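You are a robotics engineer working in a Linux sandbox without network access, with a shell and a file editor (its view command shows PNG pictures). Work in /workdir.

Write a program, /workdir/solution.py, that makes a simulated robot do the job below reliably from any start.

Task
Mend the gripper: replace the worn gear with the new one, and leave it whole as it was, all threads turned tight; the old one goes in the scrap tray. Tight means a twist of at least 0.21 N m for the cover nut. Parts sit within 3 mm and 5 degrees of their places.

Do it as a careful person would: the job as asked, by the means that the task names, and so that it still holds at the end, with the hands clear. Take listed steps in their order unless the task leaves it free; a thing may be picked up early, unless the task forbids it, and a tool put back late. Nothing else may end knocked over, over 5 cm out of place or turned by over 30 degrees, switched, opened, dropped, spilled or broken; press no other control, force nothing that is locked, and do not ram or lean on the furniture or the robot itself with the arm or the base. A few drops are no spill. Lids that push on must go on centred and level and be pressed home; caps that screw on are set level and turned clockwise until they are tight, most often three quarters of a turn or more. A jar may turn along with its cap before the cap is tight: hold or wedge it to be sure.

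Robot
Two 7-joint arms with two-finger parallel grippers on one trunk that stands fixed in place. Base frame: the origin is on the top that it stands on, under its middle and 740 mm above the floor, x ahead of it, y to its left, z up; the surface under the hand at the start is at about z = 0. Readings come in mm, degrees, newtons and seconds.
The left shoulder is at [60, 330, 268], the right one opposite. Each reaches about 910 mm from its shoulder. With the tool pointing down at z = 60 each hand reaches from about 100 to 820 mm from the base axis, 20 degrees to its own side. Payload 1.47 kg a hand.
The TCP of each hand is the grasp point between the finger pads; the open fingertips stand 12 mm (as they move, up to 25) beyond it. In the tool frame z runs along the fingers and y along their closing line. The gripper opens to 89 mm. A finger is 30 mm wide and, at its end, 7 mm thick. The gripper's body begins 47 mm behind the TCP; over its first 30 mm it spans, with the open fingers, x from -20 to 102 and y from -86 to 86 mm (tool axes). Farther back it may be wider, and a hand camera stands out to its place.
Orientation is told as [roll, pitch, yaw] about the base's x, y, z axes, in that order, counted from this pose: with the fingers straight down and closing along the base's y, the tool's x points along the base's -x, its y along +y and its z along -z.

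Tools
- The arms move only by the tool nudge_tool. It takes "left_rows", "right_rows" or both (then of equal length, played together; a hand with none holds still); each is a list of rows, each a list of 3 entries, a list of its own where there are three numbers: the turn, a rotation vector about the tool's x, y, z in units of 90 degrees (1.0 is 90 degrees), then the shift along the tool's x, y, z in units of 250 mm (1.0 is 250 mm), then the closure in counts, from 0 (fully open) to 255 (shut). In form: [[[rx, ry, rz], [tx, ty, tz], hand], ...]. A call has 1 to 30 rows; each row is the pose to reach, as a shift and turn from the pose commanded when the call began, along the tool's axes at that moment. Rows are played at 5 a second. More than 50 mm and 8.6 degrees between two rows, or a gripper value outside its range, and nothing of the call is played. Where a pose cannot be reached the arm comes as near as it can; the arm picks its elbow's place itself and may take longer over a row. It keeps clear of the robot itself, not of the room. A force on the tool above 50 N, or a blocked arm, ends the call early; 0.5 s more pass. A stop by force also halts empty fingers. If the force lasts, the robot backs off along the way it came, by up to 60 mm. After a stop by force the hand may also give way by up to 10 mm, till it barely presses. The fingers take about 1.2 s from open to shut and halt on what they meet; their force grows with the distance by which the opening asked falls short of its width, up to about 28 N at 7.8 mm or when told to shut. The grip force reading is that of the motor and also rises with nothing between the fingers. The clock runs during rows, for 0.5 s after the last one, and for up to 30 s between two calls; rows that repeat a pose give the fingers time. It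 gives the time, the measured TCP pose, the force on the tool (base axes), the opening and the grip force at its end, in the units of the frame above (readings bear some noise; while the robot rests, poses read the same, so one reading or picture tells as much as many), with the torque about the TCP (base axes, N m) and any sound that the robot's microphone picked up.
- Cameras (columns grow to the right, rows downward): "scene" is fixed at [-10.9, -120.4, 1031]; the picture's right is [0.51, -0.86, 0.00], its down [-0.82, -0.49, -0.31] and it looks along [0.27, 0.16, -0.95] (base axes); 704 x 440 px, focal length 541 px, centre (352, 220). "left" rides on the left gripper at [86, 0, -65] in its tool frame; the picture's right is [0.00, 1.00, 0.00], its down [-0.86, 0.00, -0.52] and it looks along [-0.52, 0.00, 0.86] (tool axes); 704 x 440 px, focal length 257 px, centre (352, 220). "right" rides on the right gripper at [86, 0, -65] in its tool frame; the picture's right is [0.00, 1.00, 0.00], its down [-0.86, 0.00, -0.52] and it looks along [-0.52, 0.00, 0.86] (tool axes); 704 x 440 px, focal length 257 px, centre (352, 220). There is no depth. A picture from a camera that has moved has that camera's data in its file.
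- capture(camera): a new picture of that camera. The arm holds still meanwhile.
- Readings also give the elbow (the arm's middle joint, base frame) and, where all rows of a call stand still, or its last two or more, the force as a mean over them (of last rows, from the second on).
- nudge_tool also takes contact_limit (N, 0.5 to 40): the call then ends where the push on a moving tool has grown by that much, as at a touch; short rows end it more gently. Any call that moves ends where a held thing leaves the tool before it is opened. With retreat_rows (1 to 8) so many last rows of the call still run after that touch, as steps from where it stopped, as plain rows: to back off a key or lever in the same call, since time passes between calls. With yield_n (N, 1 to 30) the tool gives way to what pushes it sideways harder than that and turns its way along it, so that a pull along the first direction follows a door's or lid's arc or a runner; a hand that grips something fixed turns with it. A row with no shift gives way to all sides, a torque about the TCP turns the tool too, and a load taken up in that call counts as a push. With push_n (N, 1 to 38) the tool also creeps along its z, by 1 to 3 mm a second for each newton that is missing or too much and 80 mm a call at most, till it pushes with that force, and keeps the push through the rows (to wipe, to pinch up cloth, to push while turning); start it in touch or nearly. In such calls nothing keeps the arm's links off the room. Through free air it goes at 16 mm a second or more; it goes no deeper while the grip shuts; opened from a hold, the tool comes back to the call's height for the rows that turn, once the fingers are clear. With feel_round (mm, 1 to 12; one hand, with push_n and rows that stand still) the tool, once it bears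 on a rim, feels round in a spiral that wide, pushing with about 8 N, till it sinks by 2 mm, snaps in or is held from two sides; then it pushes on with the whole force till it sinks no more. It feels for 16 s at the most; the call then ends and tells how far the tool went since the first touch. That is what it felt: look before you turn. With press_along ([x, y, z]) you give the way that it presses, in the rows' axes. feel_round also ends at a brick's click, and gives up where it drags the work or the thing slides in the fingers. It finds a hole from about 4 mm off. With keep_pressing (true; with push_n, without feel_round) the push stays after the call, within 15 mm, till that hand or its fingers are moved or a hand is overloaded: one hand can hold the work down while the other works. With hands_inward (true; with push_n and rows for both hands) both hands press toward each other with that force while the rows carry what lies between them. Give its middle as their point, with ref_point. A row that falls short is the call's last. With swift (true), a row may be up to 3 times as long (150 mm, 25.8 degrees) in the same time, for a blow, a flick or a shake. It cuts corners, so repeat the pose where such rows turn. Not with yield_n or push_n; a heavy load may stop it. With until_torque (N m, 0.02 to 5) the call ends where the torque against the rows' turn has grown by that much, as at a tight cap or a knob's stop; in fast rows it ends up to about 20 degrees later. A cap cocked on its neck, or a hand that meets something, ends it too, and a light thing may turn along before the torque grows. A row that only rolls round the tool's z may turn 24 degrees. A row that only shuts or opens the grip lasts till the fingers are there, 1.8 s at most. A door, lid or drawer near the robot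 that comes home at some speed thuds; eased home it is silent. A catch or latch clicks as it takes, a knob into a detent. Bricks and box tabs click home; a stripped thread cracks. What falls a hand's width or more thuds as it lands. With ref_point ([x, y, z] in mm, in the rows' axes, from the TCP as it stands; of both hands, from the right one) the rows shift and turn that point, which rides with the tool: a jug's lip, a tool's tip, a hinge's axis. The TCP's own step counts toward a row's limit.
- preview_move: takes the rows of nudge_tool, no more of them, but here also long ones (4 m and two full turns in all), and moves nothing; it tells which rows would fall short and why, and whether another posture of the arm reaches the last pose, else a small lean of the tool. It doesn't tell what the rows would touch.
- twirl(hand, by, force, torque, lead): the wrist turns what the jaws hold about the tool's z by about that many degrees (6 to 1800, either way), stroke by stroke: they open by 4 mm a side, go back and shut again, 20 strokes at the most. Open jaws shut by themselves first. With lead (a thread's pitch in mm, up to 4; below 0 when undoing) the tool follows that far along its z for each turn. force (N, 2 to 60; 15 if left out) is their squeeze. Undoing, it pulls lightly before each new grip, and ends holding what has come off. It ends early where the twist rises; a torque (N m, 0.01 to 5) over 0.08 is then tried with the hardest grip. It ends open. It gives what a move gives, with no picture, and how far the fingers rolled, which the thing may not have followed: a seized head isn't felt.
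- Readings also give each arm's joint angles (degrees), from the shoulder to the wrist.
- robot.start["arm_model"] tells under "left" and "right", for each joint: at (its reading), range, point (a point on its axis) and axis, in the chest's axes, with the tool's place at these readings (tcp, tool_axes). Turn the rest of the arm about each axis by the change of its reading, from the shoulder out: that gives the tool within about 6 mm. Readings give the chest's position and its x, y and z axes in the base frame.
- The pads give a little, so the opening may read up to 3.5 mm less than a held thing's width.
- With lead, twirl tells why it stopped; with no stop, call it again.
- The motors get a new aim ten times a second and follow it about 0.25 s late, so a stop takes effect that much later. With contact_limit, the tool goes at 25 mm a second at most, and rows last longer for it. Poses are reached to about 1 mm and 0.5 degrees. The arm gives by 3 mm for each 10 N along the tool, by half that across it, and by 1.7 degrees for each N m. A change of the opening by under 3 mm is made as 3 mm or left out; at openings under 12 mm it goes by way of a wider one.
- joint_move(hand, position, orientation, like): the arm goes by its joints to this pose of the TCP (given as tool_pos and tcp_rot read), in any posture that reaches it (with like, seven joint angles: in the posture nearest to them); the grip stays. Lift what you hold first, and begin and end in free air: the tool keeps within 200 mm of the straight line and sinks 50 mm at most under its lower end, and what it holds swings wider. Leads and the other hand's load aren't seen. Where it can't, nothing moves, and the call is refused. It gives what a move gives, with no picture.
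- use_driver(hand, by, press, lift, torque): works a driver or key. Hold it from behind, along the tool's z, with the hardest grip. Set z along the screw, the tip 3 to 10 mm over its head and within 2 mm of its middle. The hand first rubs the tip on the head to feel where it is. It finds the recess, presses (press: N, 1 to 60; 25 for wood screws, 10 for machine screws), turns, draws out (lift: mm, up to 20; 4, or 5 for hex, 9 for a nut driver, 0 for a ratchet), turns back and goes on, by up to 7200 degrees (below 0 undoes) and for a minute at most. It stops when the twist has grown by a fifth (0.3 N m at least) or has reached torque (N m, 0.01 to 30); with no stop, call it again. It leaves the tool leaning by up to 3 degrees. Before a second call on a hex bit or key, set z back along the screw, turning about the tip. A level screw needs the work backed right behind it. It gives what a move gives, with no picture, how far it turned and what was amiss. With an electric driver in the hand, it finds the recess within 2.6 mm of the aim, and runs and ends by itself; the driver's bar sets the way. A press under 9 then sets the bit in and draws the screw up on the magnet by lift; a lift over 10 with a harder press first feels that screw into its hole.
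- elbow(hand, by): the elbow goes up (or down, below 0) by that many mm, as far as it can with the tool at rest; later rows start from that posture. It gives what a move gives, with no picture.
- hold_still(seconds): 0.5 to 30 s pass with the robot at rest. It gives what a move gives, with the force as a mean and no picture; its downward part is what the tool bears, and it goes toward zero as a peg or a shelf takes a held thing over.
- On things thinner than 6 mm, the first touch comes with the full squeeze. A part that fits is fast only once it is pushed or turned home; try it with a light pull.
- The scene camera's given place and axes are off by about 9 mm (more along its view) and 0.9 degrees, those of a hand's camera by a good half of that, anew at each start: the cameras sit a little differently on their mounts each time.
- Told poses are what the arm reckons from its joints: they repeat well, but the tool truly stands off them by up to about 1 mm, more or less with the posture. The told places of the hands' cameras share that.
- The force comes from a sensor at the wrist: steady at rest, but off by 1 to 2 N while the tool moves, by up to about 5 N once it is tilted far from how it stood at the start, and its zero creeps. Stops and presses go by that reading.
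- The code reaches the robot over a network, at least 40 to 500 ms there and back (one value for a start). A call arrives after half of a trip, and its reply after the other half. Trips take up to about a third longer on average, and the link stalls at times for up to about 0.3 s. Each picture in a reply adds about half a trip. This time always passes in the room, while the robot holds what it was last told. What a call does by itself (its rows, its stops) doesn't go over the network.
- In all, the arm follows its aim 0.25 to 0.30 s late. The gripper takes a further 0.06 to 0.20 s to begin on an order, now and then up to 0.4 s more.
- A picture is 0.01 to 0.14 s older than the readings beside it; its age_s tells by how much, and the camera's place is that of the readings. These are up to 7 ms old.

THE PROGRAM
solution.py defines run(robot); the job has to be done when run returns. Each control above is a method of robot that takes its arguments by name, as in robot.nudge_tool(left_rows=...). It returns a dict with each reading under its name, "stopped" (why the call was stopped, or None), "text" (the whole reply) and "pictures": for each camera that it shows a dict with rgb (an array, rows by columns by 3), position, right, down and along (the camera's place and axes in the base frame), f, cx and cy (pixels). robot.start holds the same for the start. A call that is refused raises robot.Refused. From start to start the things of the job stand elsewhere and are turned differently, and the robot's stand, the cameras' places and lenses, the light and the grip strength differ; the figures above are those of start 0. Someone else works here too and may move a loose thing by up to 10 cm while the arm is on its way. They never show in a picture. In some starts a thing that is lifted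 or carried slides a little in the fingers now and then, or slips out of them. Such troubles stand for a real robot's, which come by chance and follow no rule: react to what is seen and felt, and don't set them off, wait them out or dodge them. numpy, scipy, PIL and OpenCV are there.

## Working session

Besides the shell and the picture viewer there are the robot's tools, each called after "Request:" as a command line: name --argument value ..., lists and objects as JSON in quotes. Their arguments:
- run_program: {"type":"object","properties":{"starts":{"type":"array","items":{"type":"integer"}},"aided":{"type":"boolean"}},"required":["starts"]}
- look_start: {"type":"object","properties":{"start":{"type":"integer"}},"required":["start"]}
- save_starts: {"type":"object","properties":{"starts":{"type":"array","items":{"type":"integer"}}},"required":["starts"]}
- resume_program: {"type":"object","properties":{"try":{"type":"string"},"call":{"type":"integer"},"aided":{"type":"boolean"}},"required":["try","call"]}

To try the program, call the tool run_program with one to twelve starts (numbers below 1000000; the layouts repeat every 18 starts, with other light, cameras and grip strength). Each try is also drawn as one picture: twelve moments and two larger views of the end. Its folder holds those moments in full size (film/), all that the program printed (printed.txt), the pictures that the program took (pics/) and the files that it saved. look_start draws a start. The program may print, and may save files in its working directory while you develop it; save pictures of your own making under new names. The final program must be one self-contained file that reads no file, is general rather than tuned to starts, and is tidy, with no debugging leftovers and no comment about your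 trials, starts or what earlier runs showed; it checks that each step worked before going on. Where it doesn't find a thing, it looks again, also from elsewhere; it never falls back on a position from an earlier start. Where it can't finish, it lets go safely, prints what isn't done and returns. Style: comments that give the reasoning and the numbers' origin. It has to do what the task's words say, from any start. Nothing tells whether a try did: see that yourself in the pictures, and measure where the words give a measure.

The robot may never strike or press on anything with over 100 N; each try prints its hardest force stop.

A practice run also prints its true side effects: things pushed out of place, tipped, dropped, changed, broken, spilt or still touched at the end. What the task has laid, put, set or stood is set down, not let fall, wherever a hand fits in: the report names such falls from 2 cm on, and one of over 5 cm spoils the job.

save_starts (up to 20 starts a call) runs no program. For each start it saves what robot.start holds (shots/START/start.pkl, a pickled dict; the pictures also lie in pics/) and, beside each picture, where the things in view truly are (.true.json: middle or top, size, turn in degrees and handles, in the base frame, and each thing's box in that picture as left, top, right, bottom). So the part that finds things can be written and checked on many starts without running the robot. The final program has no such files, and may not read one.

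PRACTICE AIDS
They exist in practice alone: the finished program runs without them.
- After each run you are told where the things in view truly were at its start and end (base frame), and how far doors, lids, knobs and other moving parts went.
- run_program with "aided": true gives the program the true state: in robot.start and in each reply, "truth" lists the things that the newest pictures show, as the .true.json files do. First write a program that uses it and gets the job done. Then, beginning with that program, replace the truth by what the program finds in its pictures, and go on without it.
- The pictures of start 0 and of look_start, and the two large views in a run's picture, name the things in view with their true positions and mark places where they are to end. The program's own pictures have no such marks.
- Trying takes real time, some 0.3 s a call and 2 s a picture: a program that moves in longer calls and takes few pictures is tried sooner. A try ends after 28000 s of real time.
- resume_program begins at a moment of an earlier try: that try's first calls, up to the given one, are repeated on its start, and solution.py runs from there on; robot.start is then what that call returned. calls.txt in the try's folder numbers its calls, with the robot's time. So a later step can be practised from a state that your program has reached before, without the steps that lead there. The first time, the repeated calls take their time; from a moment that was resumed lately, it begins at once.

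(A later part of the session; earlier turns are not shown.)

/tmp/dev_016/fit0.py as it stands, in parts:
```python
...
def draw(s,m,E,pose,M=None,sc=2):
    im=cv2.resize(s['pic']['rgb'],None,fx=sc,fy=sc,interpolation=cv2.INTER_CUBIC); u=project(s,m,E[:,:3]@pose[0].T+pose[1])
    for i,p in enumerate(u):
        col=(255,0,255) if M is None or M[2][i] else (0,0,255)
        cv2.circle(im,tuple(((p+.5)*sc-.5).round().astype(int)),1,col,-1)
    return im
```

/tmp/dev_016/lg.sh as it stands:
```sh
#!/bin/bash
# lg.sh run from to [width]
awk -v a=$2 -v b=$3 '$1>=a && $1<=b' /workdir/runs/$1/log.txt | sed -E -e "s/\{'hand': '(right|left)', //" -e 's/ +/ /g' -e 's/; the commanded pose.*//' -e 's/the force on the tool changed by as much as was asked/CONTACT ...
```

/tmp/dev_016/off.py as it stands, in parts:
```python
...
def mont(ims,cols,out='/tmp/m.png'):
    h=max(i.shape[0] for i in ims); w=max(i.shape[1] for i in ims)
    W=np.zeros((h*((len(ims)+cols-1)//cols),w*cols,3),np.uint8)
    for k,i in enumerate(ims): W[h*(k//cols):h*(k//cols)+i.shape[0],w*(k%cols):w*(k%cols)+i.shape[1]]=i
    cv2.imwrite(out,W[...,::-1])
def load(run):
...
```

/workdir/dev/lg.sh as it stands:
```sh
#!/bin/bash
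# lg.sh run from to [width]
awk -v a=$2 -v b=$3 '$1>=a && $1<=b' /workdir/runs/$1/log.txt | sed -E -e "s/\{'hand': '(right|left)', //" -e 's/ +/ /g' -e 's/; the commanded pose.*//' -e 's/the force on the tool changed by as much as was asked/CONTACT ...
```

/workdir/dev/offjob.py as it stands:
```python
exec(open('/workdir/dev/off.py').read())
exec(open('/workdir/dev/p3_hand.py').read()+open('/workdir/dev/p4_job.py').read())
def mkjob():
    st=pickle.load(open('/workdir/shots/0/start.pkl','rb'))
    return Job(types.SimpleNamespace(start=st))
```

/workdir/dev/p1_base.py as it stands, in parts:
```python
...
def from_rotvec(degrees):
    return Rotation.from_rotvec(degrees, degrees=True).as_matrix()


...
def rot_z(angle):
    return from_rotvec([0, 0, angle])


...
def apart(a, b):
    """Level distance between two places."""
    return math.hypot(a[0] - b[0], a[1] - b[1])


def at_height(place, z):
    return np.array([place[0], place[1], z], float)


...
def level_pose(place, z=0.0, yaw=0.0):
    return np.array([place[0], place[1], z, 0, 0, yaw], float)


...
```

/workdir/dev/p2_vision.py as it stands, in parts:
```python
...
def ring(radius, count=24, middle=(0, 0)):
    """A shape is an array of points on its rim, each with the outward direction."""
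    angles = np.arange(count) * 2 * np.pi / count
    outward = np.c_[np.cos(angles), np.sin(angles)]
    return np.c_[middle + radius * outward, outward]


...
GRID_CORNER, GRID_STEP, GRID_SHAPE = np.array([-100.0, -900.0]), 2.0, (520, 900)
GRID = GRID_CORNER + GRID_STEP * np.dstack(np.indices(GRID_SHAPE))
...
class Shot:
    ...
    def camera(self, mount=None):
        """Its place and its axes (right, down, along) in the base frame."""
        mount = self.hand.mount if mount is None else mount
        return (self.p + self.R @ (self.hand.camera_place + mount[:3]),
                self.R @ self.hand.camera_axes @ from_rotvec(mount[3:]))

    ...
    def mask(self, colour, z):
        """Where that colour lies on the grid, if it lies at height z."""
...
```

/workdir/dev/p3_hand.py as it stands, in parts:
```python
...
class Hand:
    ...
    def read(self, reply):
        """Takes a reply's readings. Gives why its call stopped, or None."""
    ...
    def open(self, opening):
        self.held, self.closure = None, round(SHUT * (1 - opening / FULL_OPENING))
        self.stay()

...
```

Request:
run_program --starts '[18,19,20,21,22,23,24,25,26,27,28,29]'

```text
start 18: the program ran to its end; ended at 1081 s after 220 calls; force stops 0; side effects: none; picture: runs/022_start18/film.png
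truly, at the start (base frame, mm): short jaw middle [316.0, 102.0, 46.0], turned -90.0 degrees; long jaw middle [337.0, 137.0, 46.0], turned -90.0 degrees; new gear middle [202.0, 304.0, 11.0], turned -178.0 degrees; gripper cover middle [375.0, 120.0, 60.0], turned -90.0 degrees; cover nut middle [375.0, 182.0, 63.0], turned -90.0 degrees; cover nut middle [375.0, 58.0, 63.0], turned -90.0 degrees; grip scrap top [335.0, -260.0, 4.0], turned -90.0 degrees; scrap tray middle [335.0, -260.0, 15.0], turned -90.0 degrees; gripper leaflet middle [608.0, 202.0, 133.0], turned -84.0 degrees
truly, at the end (base frame, mm): short jaw middle [316.0, 102.0, 46.0], turned -90.0 degrees; long jaw middle [337.0, 137.0, 46.0], turned -90.0 degrees; new gear middle [375.0, 120.0, 50.0], turned 150.0 degrees; gripper cover middle [375.0, 120.0, 60.0], turned -90.0 degrees; cover nut middle [375.0, 182.0, 62.0], turned 59.0 degrees; cover nut middle [375.0, 58.0, 62.0], turned 55.0 degrees; gripper leaflet middle [608.0, 202.0, 133.0], turned -84.0 degrees
calls 220 t 1081.0

start 19: the program ran to its end; ended at 1095 s after 215 calls; force stops 0; side effects: none; picture: runs/022_start19/film.png
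truly, at the start (base frame, mm): short jaw middle [292.0, -128.0, 46.0], turned -45.0 degrees; long jaw middle [282.0, -89.0, 46.0], turned -45.0 degrees; new gear middle [153.0, 227.0, 11.0], turned 8.0 degrees; gripper cover middle [322.0, -74.0, 60.0], turned -45.0 degrees; cover nut middle [278.0, -30.0, 63.0], turned -45.0 degrees; cover nut middle [366.0, -118.0, 63.0], turned -45.0 degrees; grip scrap top [562.0, -371.0, 4.0], turned -45.0 degrees; gripper leaflet middle [566.0, 13.0, 133.0], turned -58.0 degrees; scrap tray middle [562.0, -371.0, 15.0], turned -45.0 degrees
truly, at the end (base frame, mm): short jaw middle [293.0, -128.0, 46.0], turned -45.0 degrees; long jaw middle [282.0, -89.0, 46.0], turned -45.0 degrees; new gear middle [322.0, -75.0, 50.0], turned -74.0 degrees; gripper cover middle [322.0, -74.0, 60.0], turned -45.0 degrees; cover nut middle [278.0, -30.0, 62.0], turned 83.0 degrees; cover nut middle [366.0, -118.0, 62.0], turned 101.0 degrees; worn gear middle [562.0, -371.0, 15.0], turned -94.0 degrees; grip scrap top [562.0, -371.0, 4.0], turned -45.0 degrees; gripper leaflet middle [566.0, 13.0, 133.0], turned -58.0 degrees
calls 215 t 1094.6

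start 20: the program ran to its end; ended at 1068 s after 212 calls; force stops 0; side effects: none; picture: runs/022_start20/film.png
truly, at the start (base frame, mm): short jaw middle [216.0, 103.0, 46.0], turned -90.0 degrees; long jaw middle [236.0, 137.0, 46.0], turned -90.0 degrees; new gear middle [284.0, 369.0, 11.0], turned 107.0 degrees; gripper cover middle [275.0, 120.0, 60.0], turned -90.0 degrees; cover nut middle [275.0, 182.0, 63.0], turned -90.0 degrees; cover nut middle [275.0, 58.0, 63.0], turned -90.0 degrees; grip scrap top [235.0, -260.0, 4.0], turned -90.0 degrees; gripper leaflet middle [512.0, 87.0, 133.0], turned -88.0 degrees
truly, at the end (base frame, mm): short jaw middle [216.0, 103.0, 46.0], turned -90.0 degrees; long jaw middle [237.0, 137.0, 46.0], turned -90.0 degrees; new gear middle [275.0, 120.0, 50.0], turned 87.0 degrees; gripper cover middle [274.0, 119.0, 60.0], turned -90.0 degrees; cover nut middle [275.0, 182.0, 62.0], turned 58.0 degrees; cover nut middle [275.0, 58.0, 62.0], turned 55.0 degrees; worn gear middle [236.0, -260.0, 15.0], turned -131.0 degrees; grip scrap top [235.0, -260.0, 4.0], turned -90.0 degrees; gripper leaflet middle [512.0, 87.0, 133.0], turned -88.0 degrees
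calls 212 t 1068.0

start 21: the program ran to its end; ended at 1009 s after 190 calls; force stops 0; side effects: none; picture: runs/022_start21/film.png
truly, at the start (base frame, mm): short jaw middle [216.0, 102.0, 46.0], turned -90.0 degrees; long jaw middle [237.0, 137.0, 46.0], turned -90.0 degrees; new gear middle [361.0, 267.0, 11.0], turned -174.0 degrees; gripper cover middle [275.0, 120.0, 60.0], turned -90.0 degrees; cover nut middle [275.0, 182.0, 63.0], turned -90.0 degrees; cover nut middle [275.0, 58.0, 63.0], turned -90.0 degrees; grip scrap top [235.0, -260.0, 4.0], turned -90.0 degrees; gripper leaflet middle [558.0, 19.0, 133.0], turned -88.0 degrees; scrap tray middle [235.0, -260.0, 15.0], turned -90.0 degrees
truly, at the end (base frame, mm): short jaw middle [216.0, 102.0, 46.0], turned -90.0 degrees; long jaw middle [237.0, 137.0, 46.0], turned -90.0 degrees; new gear middle [275.0, 120.0, 50.0], turned 179.0 degrees; gripper cover middle [275.0, 120.0, 60.0], turned -90.0 degrees; cover nut middle [275.0, 182.0, 62.0], turned 3.0 degrees; cover nut middle [275.0, 58.0, 62.0], turned 104.0 degrees; worn gear middle [238.0, -259.0, 15.0], turned -130.0 degrees; grip scrap top [235.0, -260.0, 4.0], turned -90.0 degrees; gripper leaflet middle [558.0, 19.0, 133.0], turned -88.0 degrees
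calls 190 t 1009.3

start 22: the program ran to its end; ended at 1160 s after 244 calls; force stops 0; side effects: none; picture: runs/022_start22/film.png
truly, at the start (base frame, mm): short jaw middle [216.0, 102.0, 46.0], turned -90.0 degrees; long jaw middle [237.0, 137.0, 46.0], turned -90.0 degrees; new gear middle [322.0, 532.0, 11.0], turned -122.0 degrees; gripper cover middle [275.0, 120.0, 60.0], turned -90.0 degrees; cover nut middle [275.0, 182.0, 63.0], turned -90.0 degrees; cover nut middle [275.0, 58.0, 63.0], turned -90.0 degrees; grip scrap top [235.0, -260.0, 4.0], turned -90.0 degrees; gripper leaflet middle [527.0, 45.0, 133.0], turned -92.0 degrees
truly, at the end (base frame, mm): short jaw middle [216.0, 102.0, 46.0], turned -90.0 degrees; long jaw middle [237.0, 137.0, 46.0], turned -90.0 degrees; new gear middle [275.0, 120.0, 50.0], turned -90.0 degrees; gripper cover middle [275.0, 120.0, 60.0], turned -90.0 degrees; cover nut middle [275.0, 182.0, 62.0], turned 18.0 degrees; cover nut middle [275.0, 58.0, 62.0], turned -151.0 degrees; worn gear middle [231.0, -259.0, 15.0], turned -130.0 degrees; grip scrap top [235.0, -260.0, 4.0], turned -90.0 degrees; gripper leaflet middle [527.0, 45.0, 133.0], turned -92.0 degrees
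calls 244 t 1159.7

start 23: the program ran to its end; ended at 1053 s after 227 calls; force stops 0; side effects: none; picture: runs/022_start23/film.png
truly, at the start (base frame, mm): short jaw middle [216.0, 102.0, 46.0], turned -90.0 degrees; long jaw middle [237.0, 137.0, 46.0], turned -90.0 degrees; new gear middle [333.0, 354.0, 11.0], turned 125.0 degrees; gripper cover middle [275.0, 120.0, 60.0], turned -90.0 degrees; cover nut middle [275.0, 182.0, 63.0], turned -90.0 degrees; cover nut middle [275.0, 58.0, 63.0], turned -90.0 degrees; grip scrap top [235.0, -260.0, 4.0], turned -90.0 degrees; gripper leaflet middle [551.0, 0.0, 133.0], turned -93.0 degrees; scrap tray middle [235.0, -260.0, 15.0], turned -90.0 degrees
truly, at the end (base frame, mm): short jaw middle [216.0, 102.0, 46.0], turned -90.0 degrees; long jaw middle [237.0, 137.0, 46.0], turned -90.0 degrees; new gear middle [275.0, 120.0, 50.0], turned 180.0 degrees; gripper cover middle [275.0, 119.0, 60.0], turned -90.0 degrees; cover nut middle [275.0, 182.0, 62.0], turned 171.0 degrees; cover nut middle [275.0, 58.0, 62.0], turned 54.0 degrees; worn gear middle [238.0, -259.0, 15.0], turned -131.0 degrees; grip scrap top [235.0, -260.0, 4.0], turned -90.0 degrees; gripper leaflet middle [551.0, 0.0, 133.0], turned -93.0 degrees
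calls 227 t 1053.1

start 24: the program ran to its end; ended at 642 s after 134 calls; force stops 0; side effects: none; picture: runs/022_start24/film.png
truly, at the start (base frame, mm): short jaw middle [216.0, 102.0, 46.0], turned -90.0 degrees; long jaw middle [237.0, 137.0, 46.0], turned -90.0 degrees; new gear middle [265.0, 478.0, 11.0], turned -93.0 degrees; gripper cover middle [275.0, 120.0, 60.0], turned -90.0 degrees; cover nut middle [275.0, 182.0, 63.0], turned -90.0 degrees; cover nut middle [275.0, 58.0, 63.0], turned -90.0 degrees; grip scrap top [235.0, -260.0, 4.0], turned -90.0 degrees; gripper leaflet middle [513.0, 62.0, 133.0], turned -81.0 degrees; scrap tray middle [235.0, -260.0, 15.0], turned -90.0 degrees
truly, at the end (base frame, mm): short jaw middle [216.0, 102.0, 46.0], turned -90.0 degrees; long jaw middle [237.0, 137.0, 46.0], turned -90.0 degrees; new gear middle [347.0, 312.0, 11.0], turned -56.0 degrees; gripper cover middle [275.0, -95.0, 11.0], turned -180.0 degrees; cover nut middle [210.0, -21.0, 8.0], turned 34.0 degrees; cover nut middle [274.0, -21.0, 8.0], turned 85.0 degrees; worn gear middle [239.0, -258.0, 15.0], turned -131.0 degrees; grip scrap top [235.0, -260.0, 4.0], turned -90.0 degrees; gripper leaflet middle [513.0, 62.0, 133.0], turned -81.0 degrees
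Stopped: the right arm's way is not free (the arm fell short). Not done: put in the new gear, check the jaws, put on the cover, screw on the first nut, screw on the second nut.
calls 134 t 641.7

start 25: the program ran to its end; ended at 1167 s after 236 calls; force stops 0; side effects: none; picture: runs/022_start25/film.png
truly, at the start (base frame, mm): short jaw middle [216.0, 103.0, 46.0], turned -90.0 degrees; long jaw middle [236.0, 137.0, 46.0], turned -90.0 degrees; new gear middle [244.0, 457.0, 11.0], turned -163.0 degrees; gripper cover middle [275.0, 120.0, 60.0], turned -90.0 degrees; cover nut middle [275.0, 182.0, 63.0], turned -90.0 degrees; cover nut middle [275.0, 58.0, 63.0], turned -90.0 degrees; grip scrap top [235.0, -260.0, 4.0], turned -90.0 degrees; gripper leaflet middle [512.0, -12.0, 133.0], turned -101.0 degrees
truly, at the end (base frame, mm): short jaw middle [216.0, 103.0, 46.0], turned -90.0 degrees; long jaw middle [237.0, 137.0, 46.0], turned -90.0 degrees; new gear middle [275.0, 120.0, 50.0], turned 149.0 degrees; gripper cover middle [275.0, 119.0, 60.0], turned -90.0 degrees; cover nut middle [275.0, 182.0, 62.0], turned 73.0 degrees; cover nut middle [275.0, 58.0, 62.0], turned -49.0 degrees; worn gear middle [236.0, -260.0, 15.0], turned -123.0 degrees; grip scrap top [235.0, -260.0, 4.0], turned -90.0 degrees; gripper leaflet middle [512.0, -12.0, 133.0], turned -101.0 degrees
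calls 236 t 1167.2

start 26: the program ran to its end; ended at 1034 s after 197 calls; force stops 0; side effects: none; picture: runs/022_start26/film.png
truly, at the start (base frame, mm): short jaw middle [216.0, 102.0, 46.0], turned -90.0 degrees; long jaw middle [237.0, 137.0, 46.0], turned -90.0 degrees; new gear middle [272.0, 245.0, 11.0], turned -80.0 degrees; gripper cover middle [275.0, 120.0, 60.0], turned -90.0 degrees; cover nut middle [275.0, 182.0, 63.0], turned -90.0 degrees; cover nut middle [275.0, 58.0, 63.0], turned -90.0 degrees; grip scrap top [235.0, -260.0, 4.0], turned -90.0 degrees; gripper leaflet middle [510.0, 209.0, 133.0], turned -76.0 degrees; scrap tray middle [235.0, -260.0, 15.0], turned -90.0 degrees
truly, at the end (base frame, mm): short jaw middle [216.0, 102.0, 46.0], turned -90.0 degrees; long jaw middle [237.0, 137.0, 46.0], turned -90.0 degrees; new gear middle [275.0, 120.0, 50.0], turned -90.0 degrees; gripper cover middle [274.0, 119.0, 60.0], turned -90.0 degrees; cover nut middle [275.0, 182.0, 62.0], turned 2.0 degrees; cover nut middle [275.0, 58.0, 62.0], turned 105.0 degrees; worn gear middle [237.0, -259.0, 15.0], turned -130.0 degrees; grip scrap top [235.0, -260.0, 4.0], turned -90.0 degrees; gripper leaflet middle [510.0, 209.0, 133.0], turned -76.0 degrees
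calls 197 t 1034.3

start 27: the program ran to its end; ended at 1099 s after 216 calls; force stops 0; side effects: none; picture: runs/022_start27/film.png
truly, at the start (base frame, mm): short jaw middle [316.0, 103.0, 46.0], turned -90.0 degrees; long jaw middle [336.0, 137.0, 46.0], turned -90.0 degrees; new gear middle [256.0, 338.0, 11.0], turned 20.0 degrees; gripper cover middle [375.0, 120.0, 60.0], turned -90.0 degrees; cover nut middle [375.0, 182.0, 63.0], turned -90.0 degrees; cover nut middle [375.0, 58.0, 63.0], turned -90.0 degrees; grip scrap top [335.0, -260.0, 4.0], turned -90.0 degrees; gripper leaflet middle [603.0, 234.0, 133.0], turned -74.0 degrees; scrap tray middle [335.0, -260.0, 15.0], turned -90.0 degrees
truly, at the end (base frame, mm): short jaw middle [316.0, 103.0, 46.0], turned -90.0 degrees; long jaw middle [337.0, 137.0, 46.0], turned -90.0 degrees; new gear middle [375.0, 120.0, 50.0], turned -2.0 degrees; gripper cover middle [375.0, 120.0, 60.0], turned -90.0 degrees; cover nut middle [375.0, 182.0, 62.0], turned 28.0 degrees; cover nut middle [375.0, 58.0, 62.0], turned 57.0 degrees; worn gear middle [335.0, -260.0, 15.0], turned -130.0 degrees; gripper leaflet middle [603.0, 234.0, 133.0], turned -74.0 degrees
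calls 216 t 1099.2

start 28: the program ran to its end; ended at 677 s after 178 calls; force stops 0; side effects: none; picture: runs/022_start28/film.png
truly, at the start (base frame, mm): short jaw middle [216.0, 103.0, 46.0], turned -90.0 degrees; long jaw middle [236.0, 137.0, 46.0], turned -90.0 degrees; new gear middle [365.0, 341.0, 11.0], turned 43.0 degrees; gripper cover middle [275.0, 120.0, 60.0], turned -90.0 degrees; cover nut middle [275.0, 182.0, 63.0], turned -90.0 degrees; cover nut middle [275.0, 58.0, 63.0], turned -90.0 degrees; grip scrap top [235.0, -260.0, 4.0], turned -90.0 degrees; gripper leaflet middle [548.0, 56.0, 133.0], turned -85.0 degrees
truly, at the end (base frame, mm): short jaw middle [216.0, 103.0, 46.0], turned -90.0 degrees; long jaw middle [236.0, 137.0, 46.0], turned -90.0 degrees; new gear middle [275.0, 120.0, 50.0], turned 119.0 degrees; gripper cover middle [275.0, 120.0, 60.0], turned -90.0 degrees; cover nut middle [271.0, 246.0, 8.0], turned 88.0 degrees; cover nut middle [328.0, -32.0, 8.0], turned -5.0 degrees; worn gear middle [238.0, -259.0, 15.0], turned -131.0 degrees; grip scrap top [235.0, -260.0, 4.0], turned -90.0 degrees; gripper leaflet middle [548.0, 56.0, 133.0], turned -85.0 degrees; scrap tray middle [235.0, -260.0, 15.0], turned -90.0 degrees
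Stopped: the first nut has landed upside down. Not done: screw on the first nut, screw on the second nut.
calls 178 t 676.4

start 29: the program ran to its end; ended at 1026 s after 199 calls; force stops 0; side effects: none; picture: runs/022_start29/film.png
truly, at the start (base frame, mm): short jaw middle [316.0, 102.0, 46.0], turned -90.0 degrees; long jaw middle [337.0, 137.0, 46.0], turned -90.0 degrees; new gear middle [201.0, 129.0, 11.0], turned 149.0 degrees; gripper cover middle [375.0, 120.0, 60.0], turned -90.0 degrees; cover nut middle [375.0, 182.0, 63.0], turned -90.0 degrees; cover nut middle [375.0, 58.0, 63.0], turned -90.0 degrees; grip scrap top [335.0, -260.0, 4.0], turned -90.0 degrees; scrap tray middle [335.0, -260.0, 15.0], turned -90.0 degrees; gripper leaflet middle [612.0, 53.0, 133.0], turned -94.0 degrees
truly, at the end (base frame, mm): short jaw middle [316.0, 102.0, 46.0], turned -90.0 degrees; long jaw middle [337.0, 137.0, 46.0], turned -90.0 degrees; new gear middle [375.0, 120.0, 50.0], turned 59.0 degrees; gripper cover middle [375.0, 120.0, 60.0], turned -90.0 degrees; cover nut middle [375.0, 182.0, 62.0], turned 69.0 degrees; cover nut middle [375.0, 58.0, 62.0], turned 59.0 degrees; worn gear middle [335.0, -260.0, 15.0], turned -130.0 degrees; grip scrap top [335.0, -260.0, 4.0], turned -90.0 degrees; gripper leaflet middle [612.0, 53.0, 133.0], turned -94.0 degrees
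calls 199 t 1025.5
```

```bash
cd /workdir; python3 dev/sum.py 022; dev/lg.sh 022_start24 122 134 260 | sed -E 's/ g [0-9.]+ F \[[^]]*\] Tz [-0-9.]+//'; grep "^ *13[0-2] " runs/022_start24/log.txt | grep -o "right hand.*" | cut -c1-400
```

```text
022_start18 g 28.6 -880 -910 -550 -910 -900 -530 1050 1060 85T 90T 1080 1080 20T 1T
      20:bring_near 54:pull_off 77:pull_off
022_start19 g 28.4 -870 -870 -600 -870 -870 -600 1060 1060 63T 1T 1060 1060 63T 1T
      20:bring_near 53:pull_off 73:pull_off
022_start20 g 28.5 -880 -920 -380H -870 -870 -600 1050 1050 98T 1T 1060 1060 63T 1T
      20:bring_near 71:pull_off
022_start21 g 28.8 -920 -920 -380H -870 -870 -600H 1050 1050 83T 21T 1060 1060 61T 21T
      
022_start22 g 28.5 -880 -880 -560H -870 -870 -599 1060 1050 84T 0T 1035 1061 115T 11T
      22:bring_near 72:pull_off 129:sits_in_hand=False 129:insert=False 144:sits_in_hand=False 144:insert=False
022_start23 g 23.5 -880 -920 -380H -870 -870 -500H 1050 1050 84T 2T 1090 1090 48T 1T
      20:bring_near 36:grip=False 38:bring_near
022_start24 g 28.5 -880 -920 -380H -870 -870 -582
      22:bring_near 73:pull_off 130:grip=False 132:find=False 132:bring_near 134:! rest GiveUp("the right arm's way is not free (the arm fell short)") 134:short 134:short 134:short 134:short 134:short
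022_start25 g 28.4 -880 -920 -380H -870 -871 -599 1070 1080 20T 1T 1038 1056 107T 51T
      22:bring_near 57:retrieve 59:hunt 77:pull_off 198:retrieve 200:hunt
022_start26 g 28.5 -920 -920 -380H -870 -870 -600H 1050 1050 83T 51T 1060 1060 68T 1T
      
022_start27 g 24.7 -880 -910 -550 -910 -900 -530H 1050 1060 112T 91T 1080 1080 233T 119T
      20:bring_near 54:pull_off
022_start28 g 28.5 -880 -920 -380H -870 -870 -600
      22:bring_near 73:pull_off 169:retrieve 171:hunt 178:! retrieve GiveUp('the first nut has landed upside down')
022_start29 g 28.4 -880 -910 -550 -910 -900 -360H 1060 1060 61T 21T 1080 1080 11T 21T
      35:pull_off
 122 617.8 fit (shot122) ['JAW'] [274.53 75.64 0.03 0. 0. 359.98] d [-0.21 0.16 0. 0. 0. 0. ] sup 0.95 
 122 617.8 fit (shot122) ['JAW'] [274.73 163.4 0.03 0. 0. 359.98] d [-0.04 -0.09 0. 0. 0. 0. ] sup 1.00 
 122 617.8 < mesh_phase -0.47
 122 617.8 > set_in (new gear,39.00,-0.47) 
 122 617.8 > pick (new gear) 
 122 617.8 > find (right,new gear) 
 123 624.0 . nudge r 24r p [283.7, 260.6, 114.7] [0.0, -0.1, -110.7] w 88.8 e 425 q [-75, -52, 125, 80, 43, 70, -23] 
 124 624.0 > spot (shot124,new gear) 
 124 624.0 fit (shot124) ['GEAR'] [283.19 260.4 0. 0. 0. 122.96] d [ 0.19 0.4 0. 0. 0. -2.04] sup 0.76 
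 124 624.0 < spot [283.19 260.4 0. 0. 0. 122.96]
 124 624.0 < find True
 124 624.0 > grip (right,new gear,-110.70) 
 124 624.0 > reach_for (right,new gear,-110.70,0.00) 
 125 626.4 . nudge r 2r p [283.9, 260.7, 114.9] [0.0, -0.1, -110.8] w 37.6 e 425 q [-75, -52, 125, 80, 43, 70, -23] 
 126 627.9 . nudge r 4r p [283.4, 260.2, 66.7] [-0.1, -0.2, -110.8] w 37.6 e 407 q [-75, -56, 127, 82, 46, 66, -24] 
 127 630.1 . nudge r 7r {'contact_limit': 8} p [283.1, 260.7, 36.9] [0.0, -0.2, -110.8] w 37.6 e 397 q [-76, -58, 130, 82, 47, 62, -24] 
 127 630.1 < reach_for True
 128 631.8 . nudge r 2r p [283.0, 260.7, 36.9] [0.0, -0.1, -110.8] w 0.0 e 397 q [-76, -57, 130, 82, 47, 62, -24] 
 128 631.8 > let_go (right,new gear) 
 129 633.7 . nudge r 2r p [283.1, 260.7, 36.9] [0.0, -0.1, -110.8] w 38.0 e 397 q [-76, -57, 130, 82, 47, 62, -24] 
 130 635.5 . nudge r 5r p [282.8, 260.0, 114.6] [0.0, 0.1, -110.7] w 38.0 e 427 q [-74, -52, 126, 81, 43, 70, -23] 
 130 635.5 < grip False
 130 635.5 > find (right,new gear) 
 131 636.9 . nudge r 2r p [282.8, 260.0, 114.6] [0.0, 0.1, -110.7] w 38.0 e 427 q [-74, -52, 126, 81, 43, 70, -23] 
 132 636.9 > spot (shot132,new gear) 
 132 636.9 fit (shot132) ['GEAR'] [347.89 311.54 0. 0. 0. 64.47] d [-0.11 0.54 0. 0. 0. -1.49] sup 0.79 
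 132 636.9 < spot [347.89 311.54 0. 0. 0. 64.47]
 132 636.9 < find False
 132 636.9 > bring_near (new gear) 
 132 636.9 > rest (right) 
 133 640.2 . nudge r 9r p [283.8, 258.6, 359.1] [0.0, 0.2, -110.8] w 38.0 e 419 q [-102, -53, 128, 20, 43, 113, -8] right hand out of reach, approached as far as the arm can: row 8 (row 8: the arm is stretched; short by 21.0 mm
 134 641.7 . nudge r 6r {'contact_limit': 15} p [282.0, 257.4, 367.0] [0.0, 0.7, -110.8] w 38.0 e 428 q [-102, -49, 141, 24, 31, 110, -7] right hand out of reach, approached as far as the arm can: row 3 (row 3: the arm is stret
 134 641.7 ! rest GiveUp("the right arm's way is not free (the arm fell short)")
 134 641.7 ! bring_near GiveUp("the right arm's way is not free (the arm fell short)")
 134 641.7 ! pick GiveUp("the right arm's way is not free (the arm fell short)")
 134 641.7 ! set_in GiveUp("the right arm's way is not free (the arm fell short)")
 134 641.7 ! install GiveUp("the right arm's way is not free (the arm fell short)")
 134 641.7 > stand_down () 
```

```bash
cd /workdir; dev/lg.sh 022_start28 160 177 200 | sed -E 's/ g [0-9.]+ F \[[^]]*\] Tz [-0-9.]+//; s/ e [0-9]+ q \[[^]]*\]//'
```

```text
 160 650.8 . nudge r 6r p [275.0, 120.5, 144.4] [-0.1, 0.0, -115.4] w 56.2 
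 161 650.8 fit (shot161) ['COVER'] [274.84 119.95 49.72 0. 0. -0.18] d [ 0.24 -0.14 -0.35 0. 0. -0.2 ] sup 0.89 
 161 650.8 fit (shot161) ['COVER'] [274.85 119.96 49.79 0. 0. -0.18] d [ 0.25 -0.13 -5.27 0. 0. -0.19] sup 0.87 
 161 650.8 fit (shot161) ['COVER'] [274.71 120.28 60.54 0. 0. -0.23] d [ 0.11 0.19 0.48 0. 0. -0.24] sup 0.38 
 161 650.8 < sits_home True
 161 650.8 > screw_on (first nut) 
 161 650.8 > set_in (first nut,61.00) 
 161 650.8 > pick (first nut) 
 161 650.8 > find (right,first nut) 
 162 653.0 . nudge r 6r p [273.4, -20.3, 115.5] [0.1, -0.3, -124.2] w 56.2 
 163 653.0 > spot (shot163,first nut) 
 163 653.0 fit (shot163) ['NUT'] [273.44 -20.43 0. 0. 0. 180. ] d [1.44 1.57 0. 0. 0. 0. ] sup 0.90 
 163 653.0 < spot [273.44 -20.43 0. 0. 0. 180. ]
 163 653.0 < find True
 163 653.0 > grip (right,first nut,-124.20) 
 163 653.0 > reach_for (right,first nut,-124.20,0.00) 
 164 654.4 . nudge r 2r p [273.5, -20.2, 115.5] [0.1, -0.3, -124.2] w 47.4 
 165 655.8 . nudge r 4r p [274.3, -20.6, 58.4] [-0.1, -0.1, -124.2] w 47.4 
 166 658.0 . nudge r 8r {'contact_limit': 8} p [273.6, -20.7, 28.3] [-0.1, -0.1, -124.2] w 47.4 
 166 658.0 < reach_for True
 167 659.6 . nudge r 2r p [273.5, -20.8, 28.2] [-0.1, -0.1, -124.2] w 27.8 
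 167 659.6 < grip True
 167 659.6 > insert (61.00,0.00) 
 167 659.6 > carry (right,[274.62 58.09 61.06 0. 0. 0.01],241.07) 
 168 661.3 . nudge r 4r p [273.8, -20.4, 66.3] [-0.1, -0.1, -124.2] w 27.8 
 169 662.7 . nudge r 8r p [274.0, 0.8, 111.2] [0.0, 0.0, -121.4] w 0.0 stop@4: the held thing left the tool
 169 662.7 ! carry Dropped()
 169 662.7 ! insert Dropped()
 169 662.7 > retrieve (right) 
 170 663.7 . nudge r 2r p [273.7, 0.5, 115.2] [-0.1, 0.0, -121.3] w 0.0 
 171 665.9 . nudge r 2r p [273.4, 1.5, 114.8] [-0.1, 0.0, -121.3] w 88.4 
 171 665.9 > hunt (right,first nut) 
 172 667.1 . nudge r 3r p [273.6, 1.7, 169.8] [-0.1, 0.1, -121.3] w 88.4 
 173 670.1 . nudge r 12r p [273.9, 1.1, 170.4] [0.0, -0.2, 167.0] w 88.4 
 175 673.2 . nudge r 12r p [274.9, 0.9, 170.5] [0.0, 0.1, -122.9] w 88.4 
 177 676.4 . nudge r 12r p [274.0, 1.0, 170.4] [0.0, -0.2, -53.0] w 88.4 
```

```bash
cd /workdir/dev; cat > /tmp/t4.py <<'EOF'
exec(open('/workdir/dev/offjob.py').read())
ims=[]
for run,n0,place in [('021_start16',249,(248,37,11)),('021_start14',234,(384,-37,8)),('021_start14',256,(359,-3,13)),('021_start9',258,(456,-83,13))]:
    S=[s for s in load(run) if s.r['n']>n0][:(3 if run!='021_start9' else 6)]
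    if run=='021_start9': S=S[3:]
    for s in S: ims.append(draw(s,[],sc=5,crop=(place,150)))
mont(ims,6)
EOF
python3 /tmp/t4.py
```

```text
(no output)
```

View /tmp/m.png

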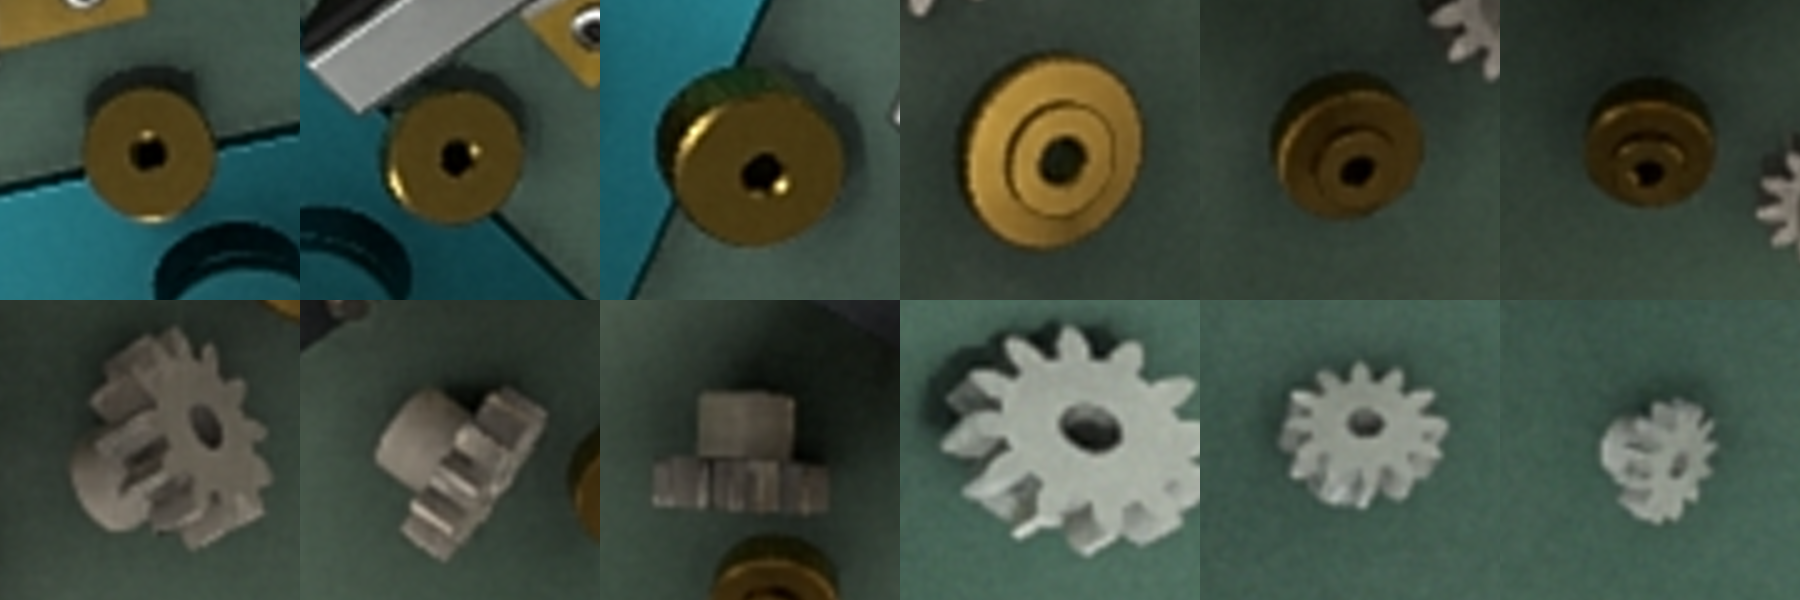

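```bash
cd /workdir/dev; cat > /tmp/t5.py <<'EOF'
exec(open('/workdir/dev/offjob.py').read())
def solids(*cyl): return np.array([[(*p[:2], z) for p in ring(r) for z in zs] for r,*zs in cyl])
SOL={'nut':solids((13.8,5,16),(7.5,0,5)),'gear':solids((16,0,10),(9,10,22))}
def lying(shots, part, sol):
    gains=[np.float32(shot.mask(part.colour,10))-shot.mask('table',10) for shot in shots]
    near=np.linalg.norm(GRID-part.pose[:2],axis=2)<130
    row,col=np.unravel_index(np.where(near,cv2.blur(sum(gains),(11,11)),-9).argmax(),GRID_SHAPE)
    best=[]
    for tilt,az in itertools.product(range(0,181,10),range(0,360,15)):
        axes=rot_z(az)@from_rotvec([0,tilt,0])
        pts=(sol-sol[0].mean(axis=0))@axes.T
        middle=at_height(GRID[row,col],-pts[...,2].min())
        score=0
        for shot,gain in zip(shots,gains):
            eye=shot.camera()[0]; rays=middle+pts-eye
            flat=(eye+rays*(10-eye[2])/rays[...,2:]-middle)[...,1::-1]/GRID_STEP+20
            st=np.zeros((41*4,41*4),np.uint8)
            for f in flat: cv2.fillConvexPoly(st,cv2.convexHull(np.int32(f*4+2)),255)
            st=cv2.resize(np.float32(st)/255,(41,41),interpolation=cv2.INTER_AREA)
            score=score+cv2.matchTemplate(gain[row-25:row+26,col-25:col+26],st,cv2.TM_CCORR)
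        k=np.unravel_index(score.argmax(),score.shape)
        best.append((score.max(),tilt,az,middle+np.r_[GRID_STEP*(np.array(k)-5),0]))
    best.sort(key=lambda b:-b[0]); return best,gains,(row,col)
ims=[]
for run,n0,name,place in [('021_start16',249,'nut',(248,37)),('021_start16',103,'nut',(231,126)),('021_start14',234,'nut',(384,-37)),('021_start3',84,'nut',(268,-109)),('021_start2',273,'nut',(174,2)),('022_start28',169,'nut',(328,-32)),('021_start14',256,'gear',(359,-3)),('021_start9',258,'gear',(456,-83)),('021_start2',291,'gear',(269,-8)),('020_start8',180,'nut',(281,5))]:
    S=[s for s in load(run) if s.r['n']>n0][:3]
    job=mkjob(); part=job.nuts[0] if name=='nut' else job.new; part.pose=level_pose(place)
    t=time.time()
    _n=np.linalg.norm
    import builtins
    gs=[s for s in S]
    # restrict to the true neighbourhood
    src=lying.__code__
    b,g,(r,c)=(lambda: (exec("pass"), None))()[1] or (None,None,(0,0))
    near_backup=130
    def lying2():
        global GRID
        return lying(S,part,SOL[name])
    lying.__code__=src.replace(co_consts=tuple(20 if (x==130) else x for x in src.co_consts))
    b,g,(r,c)=lying(S,part,SOL[name])
    tr=[(t['centre'],t['tilt'],t['yaw']) for s in S for t in (s.r['truth'] or []) if name in t['name'] and apart(t['centre'],place)<10][:1]
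    alt={}
    for x in b: alt.setdefault(x[1],x[0])
    print(run,name,tr,'->',[(round(x[0]),x[1],x[2]) for x in b[:3]],b[0][3],{k:round(alt[k]) for k in (0,40,90,120,180)},round(time.time()-t,1))
    ims.append(np.hstack([cv2.resize(np.uint8(np.dstack([x[r-25:r+26,c-25:c+26]]*3)*100+120),None,fx=3,fy=3,interpolation=0) for x in g]))
mont(ims,3)
EOF
python3 /tmp/t5.py
```

```text
021_start16 nut [([248.0, 37.0, 11.0], 41, -84.0)] -> [(514, 10, 300), (514, 10, 330), (514, 10, 315)] [248.    36.    11.64] {0: 508, 40: 513, 90: 482, 120: 511, 180: 452} 0.6
021_start16 nut [([231.0, 126.0, 16.0], 41, -78.0)] -> [(416, 20, 45), (416, 20, 30), (415, 130, 285)] [232.   126.    12.43] {0: 398, 40: 413, 90: 361, 120: 414, 180: 352} 0.7
021_start14 nut [([384.0, -37.0, 8.0], 180, 41.0)] -> [(459, 170, 105), (458, 170, 75), (458, 170, 90)] [384.   -36.     7.81] {0: 432, 40: 425, 90: 394, 120: 393, 180: 446} 0.7
021_start3 nut [([268.0, -109.0, 8.0], 180, -13.0)] -> [(456, 170, 75), (455, 170, 45), (454, 170, 60)] [ 268.   -110.      7.81] {0: 436, 40: 441, 90: 378, 120: 408, 180: 454} 0.7
021_start2 nut [([174.0, 2.0, 8.0], 180, 27.0)] -> [(461, 170, 15), (460, 170, 0), (460, 170, 30)] [174.     2.     7.81] {0: 421, 40: 418, 90: 402, 120: 380, 180: 436} 0.6
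022_start28 nut [] -> [(474, 170, 90), (473, 170, 105), (473, 160, 120)] [328.   -32.     7.81] {0: 450, 40: 443, 90: 385, 120: 419, 180: 454} 0.6
021_start14 gear [([359.0, -3.0, 13.0], 122, 145.0)] -> [(536, 120, 120), (510, 130, 120), (491, 110, 120)] [360.    -8.    16.36] {0: 388, 40: 444, 90: 443, 120: 536, 180: 403} 0.6
021_start9 gear [([456.0, -83.0, 13.0], 122, -88.0)] -> [(557, 120, 240), (555, 130, 240), (551, 110, 240)] [460.   -80.    16.36] {0: 517, 40: 545, 90: 541, 120: 557, 180: 523} 0.6
021_start2 gear [([269.0, -8.0, 11.0], 0, 23.0)] -> [(470, 0, 255), (470, 0, 15), (470, 0, 315)] [268.  -8.   5.] {0: 470, 40: 410, 90: 400, 120: 437, 180: 368} 0.6
020_start8 nut [([281.0, 5.0, 8.0], 0, 132.0)] -> [(521, 50, 60), (521, 130, 240), (519, 50, 75)] [282.     6.    14.11] {0: 500, 40: 511, 90: 440, 120: 512, 180: 443} 0.6
```

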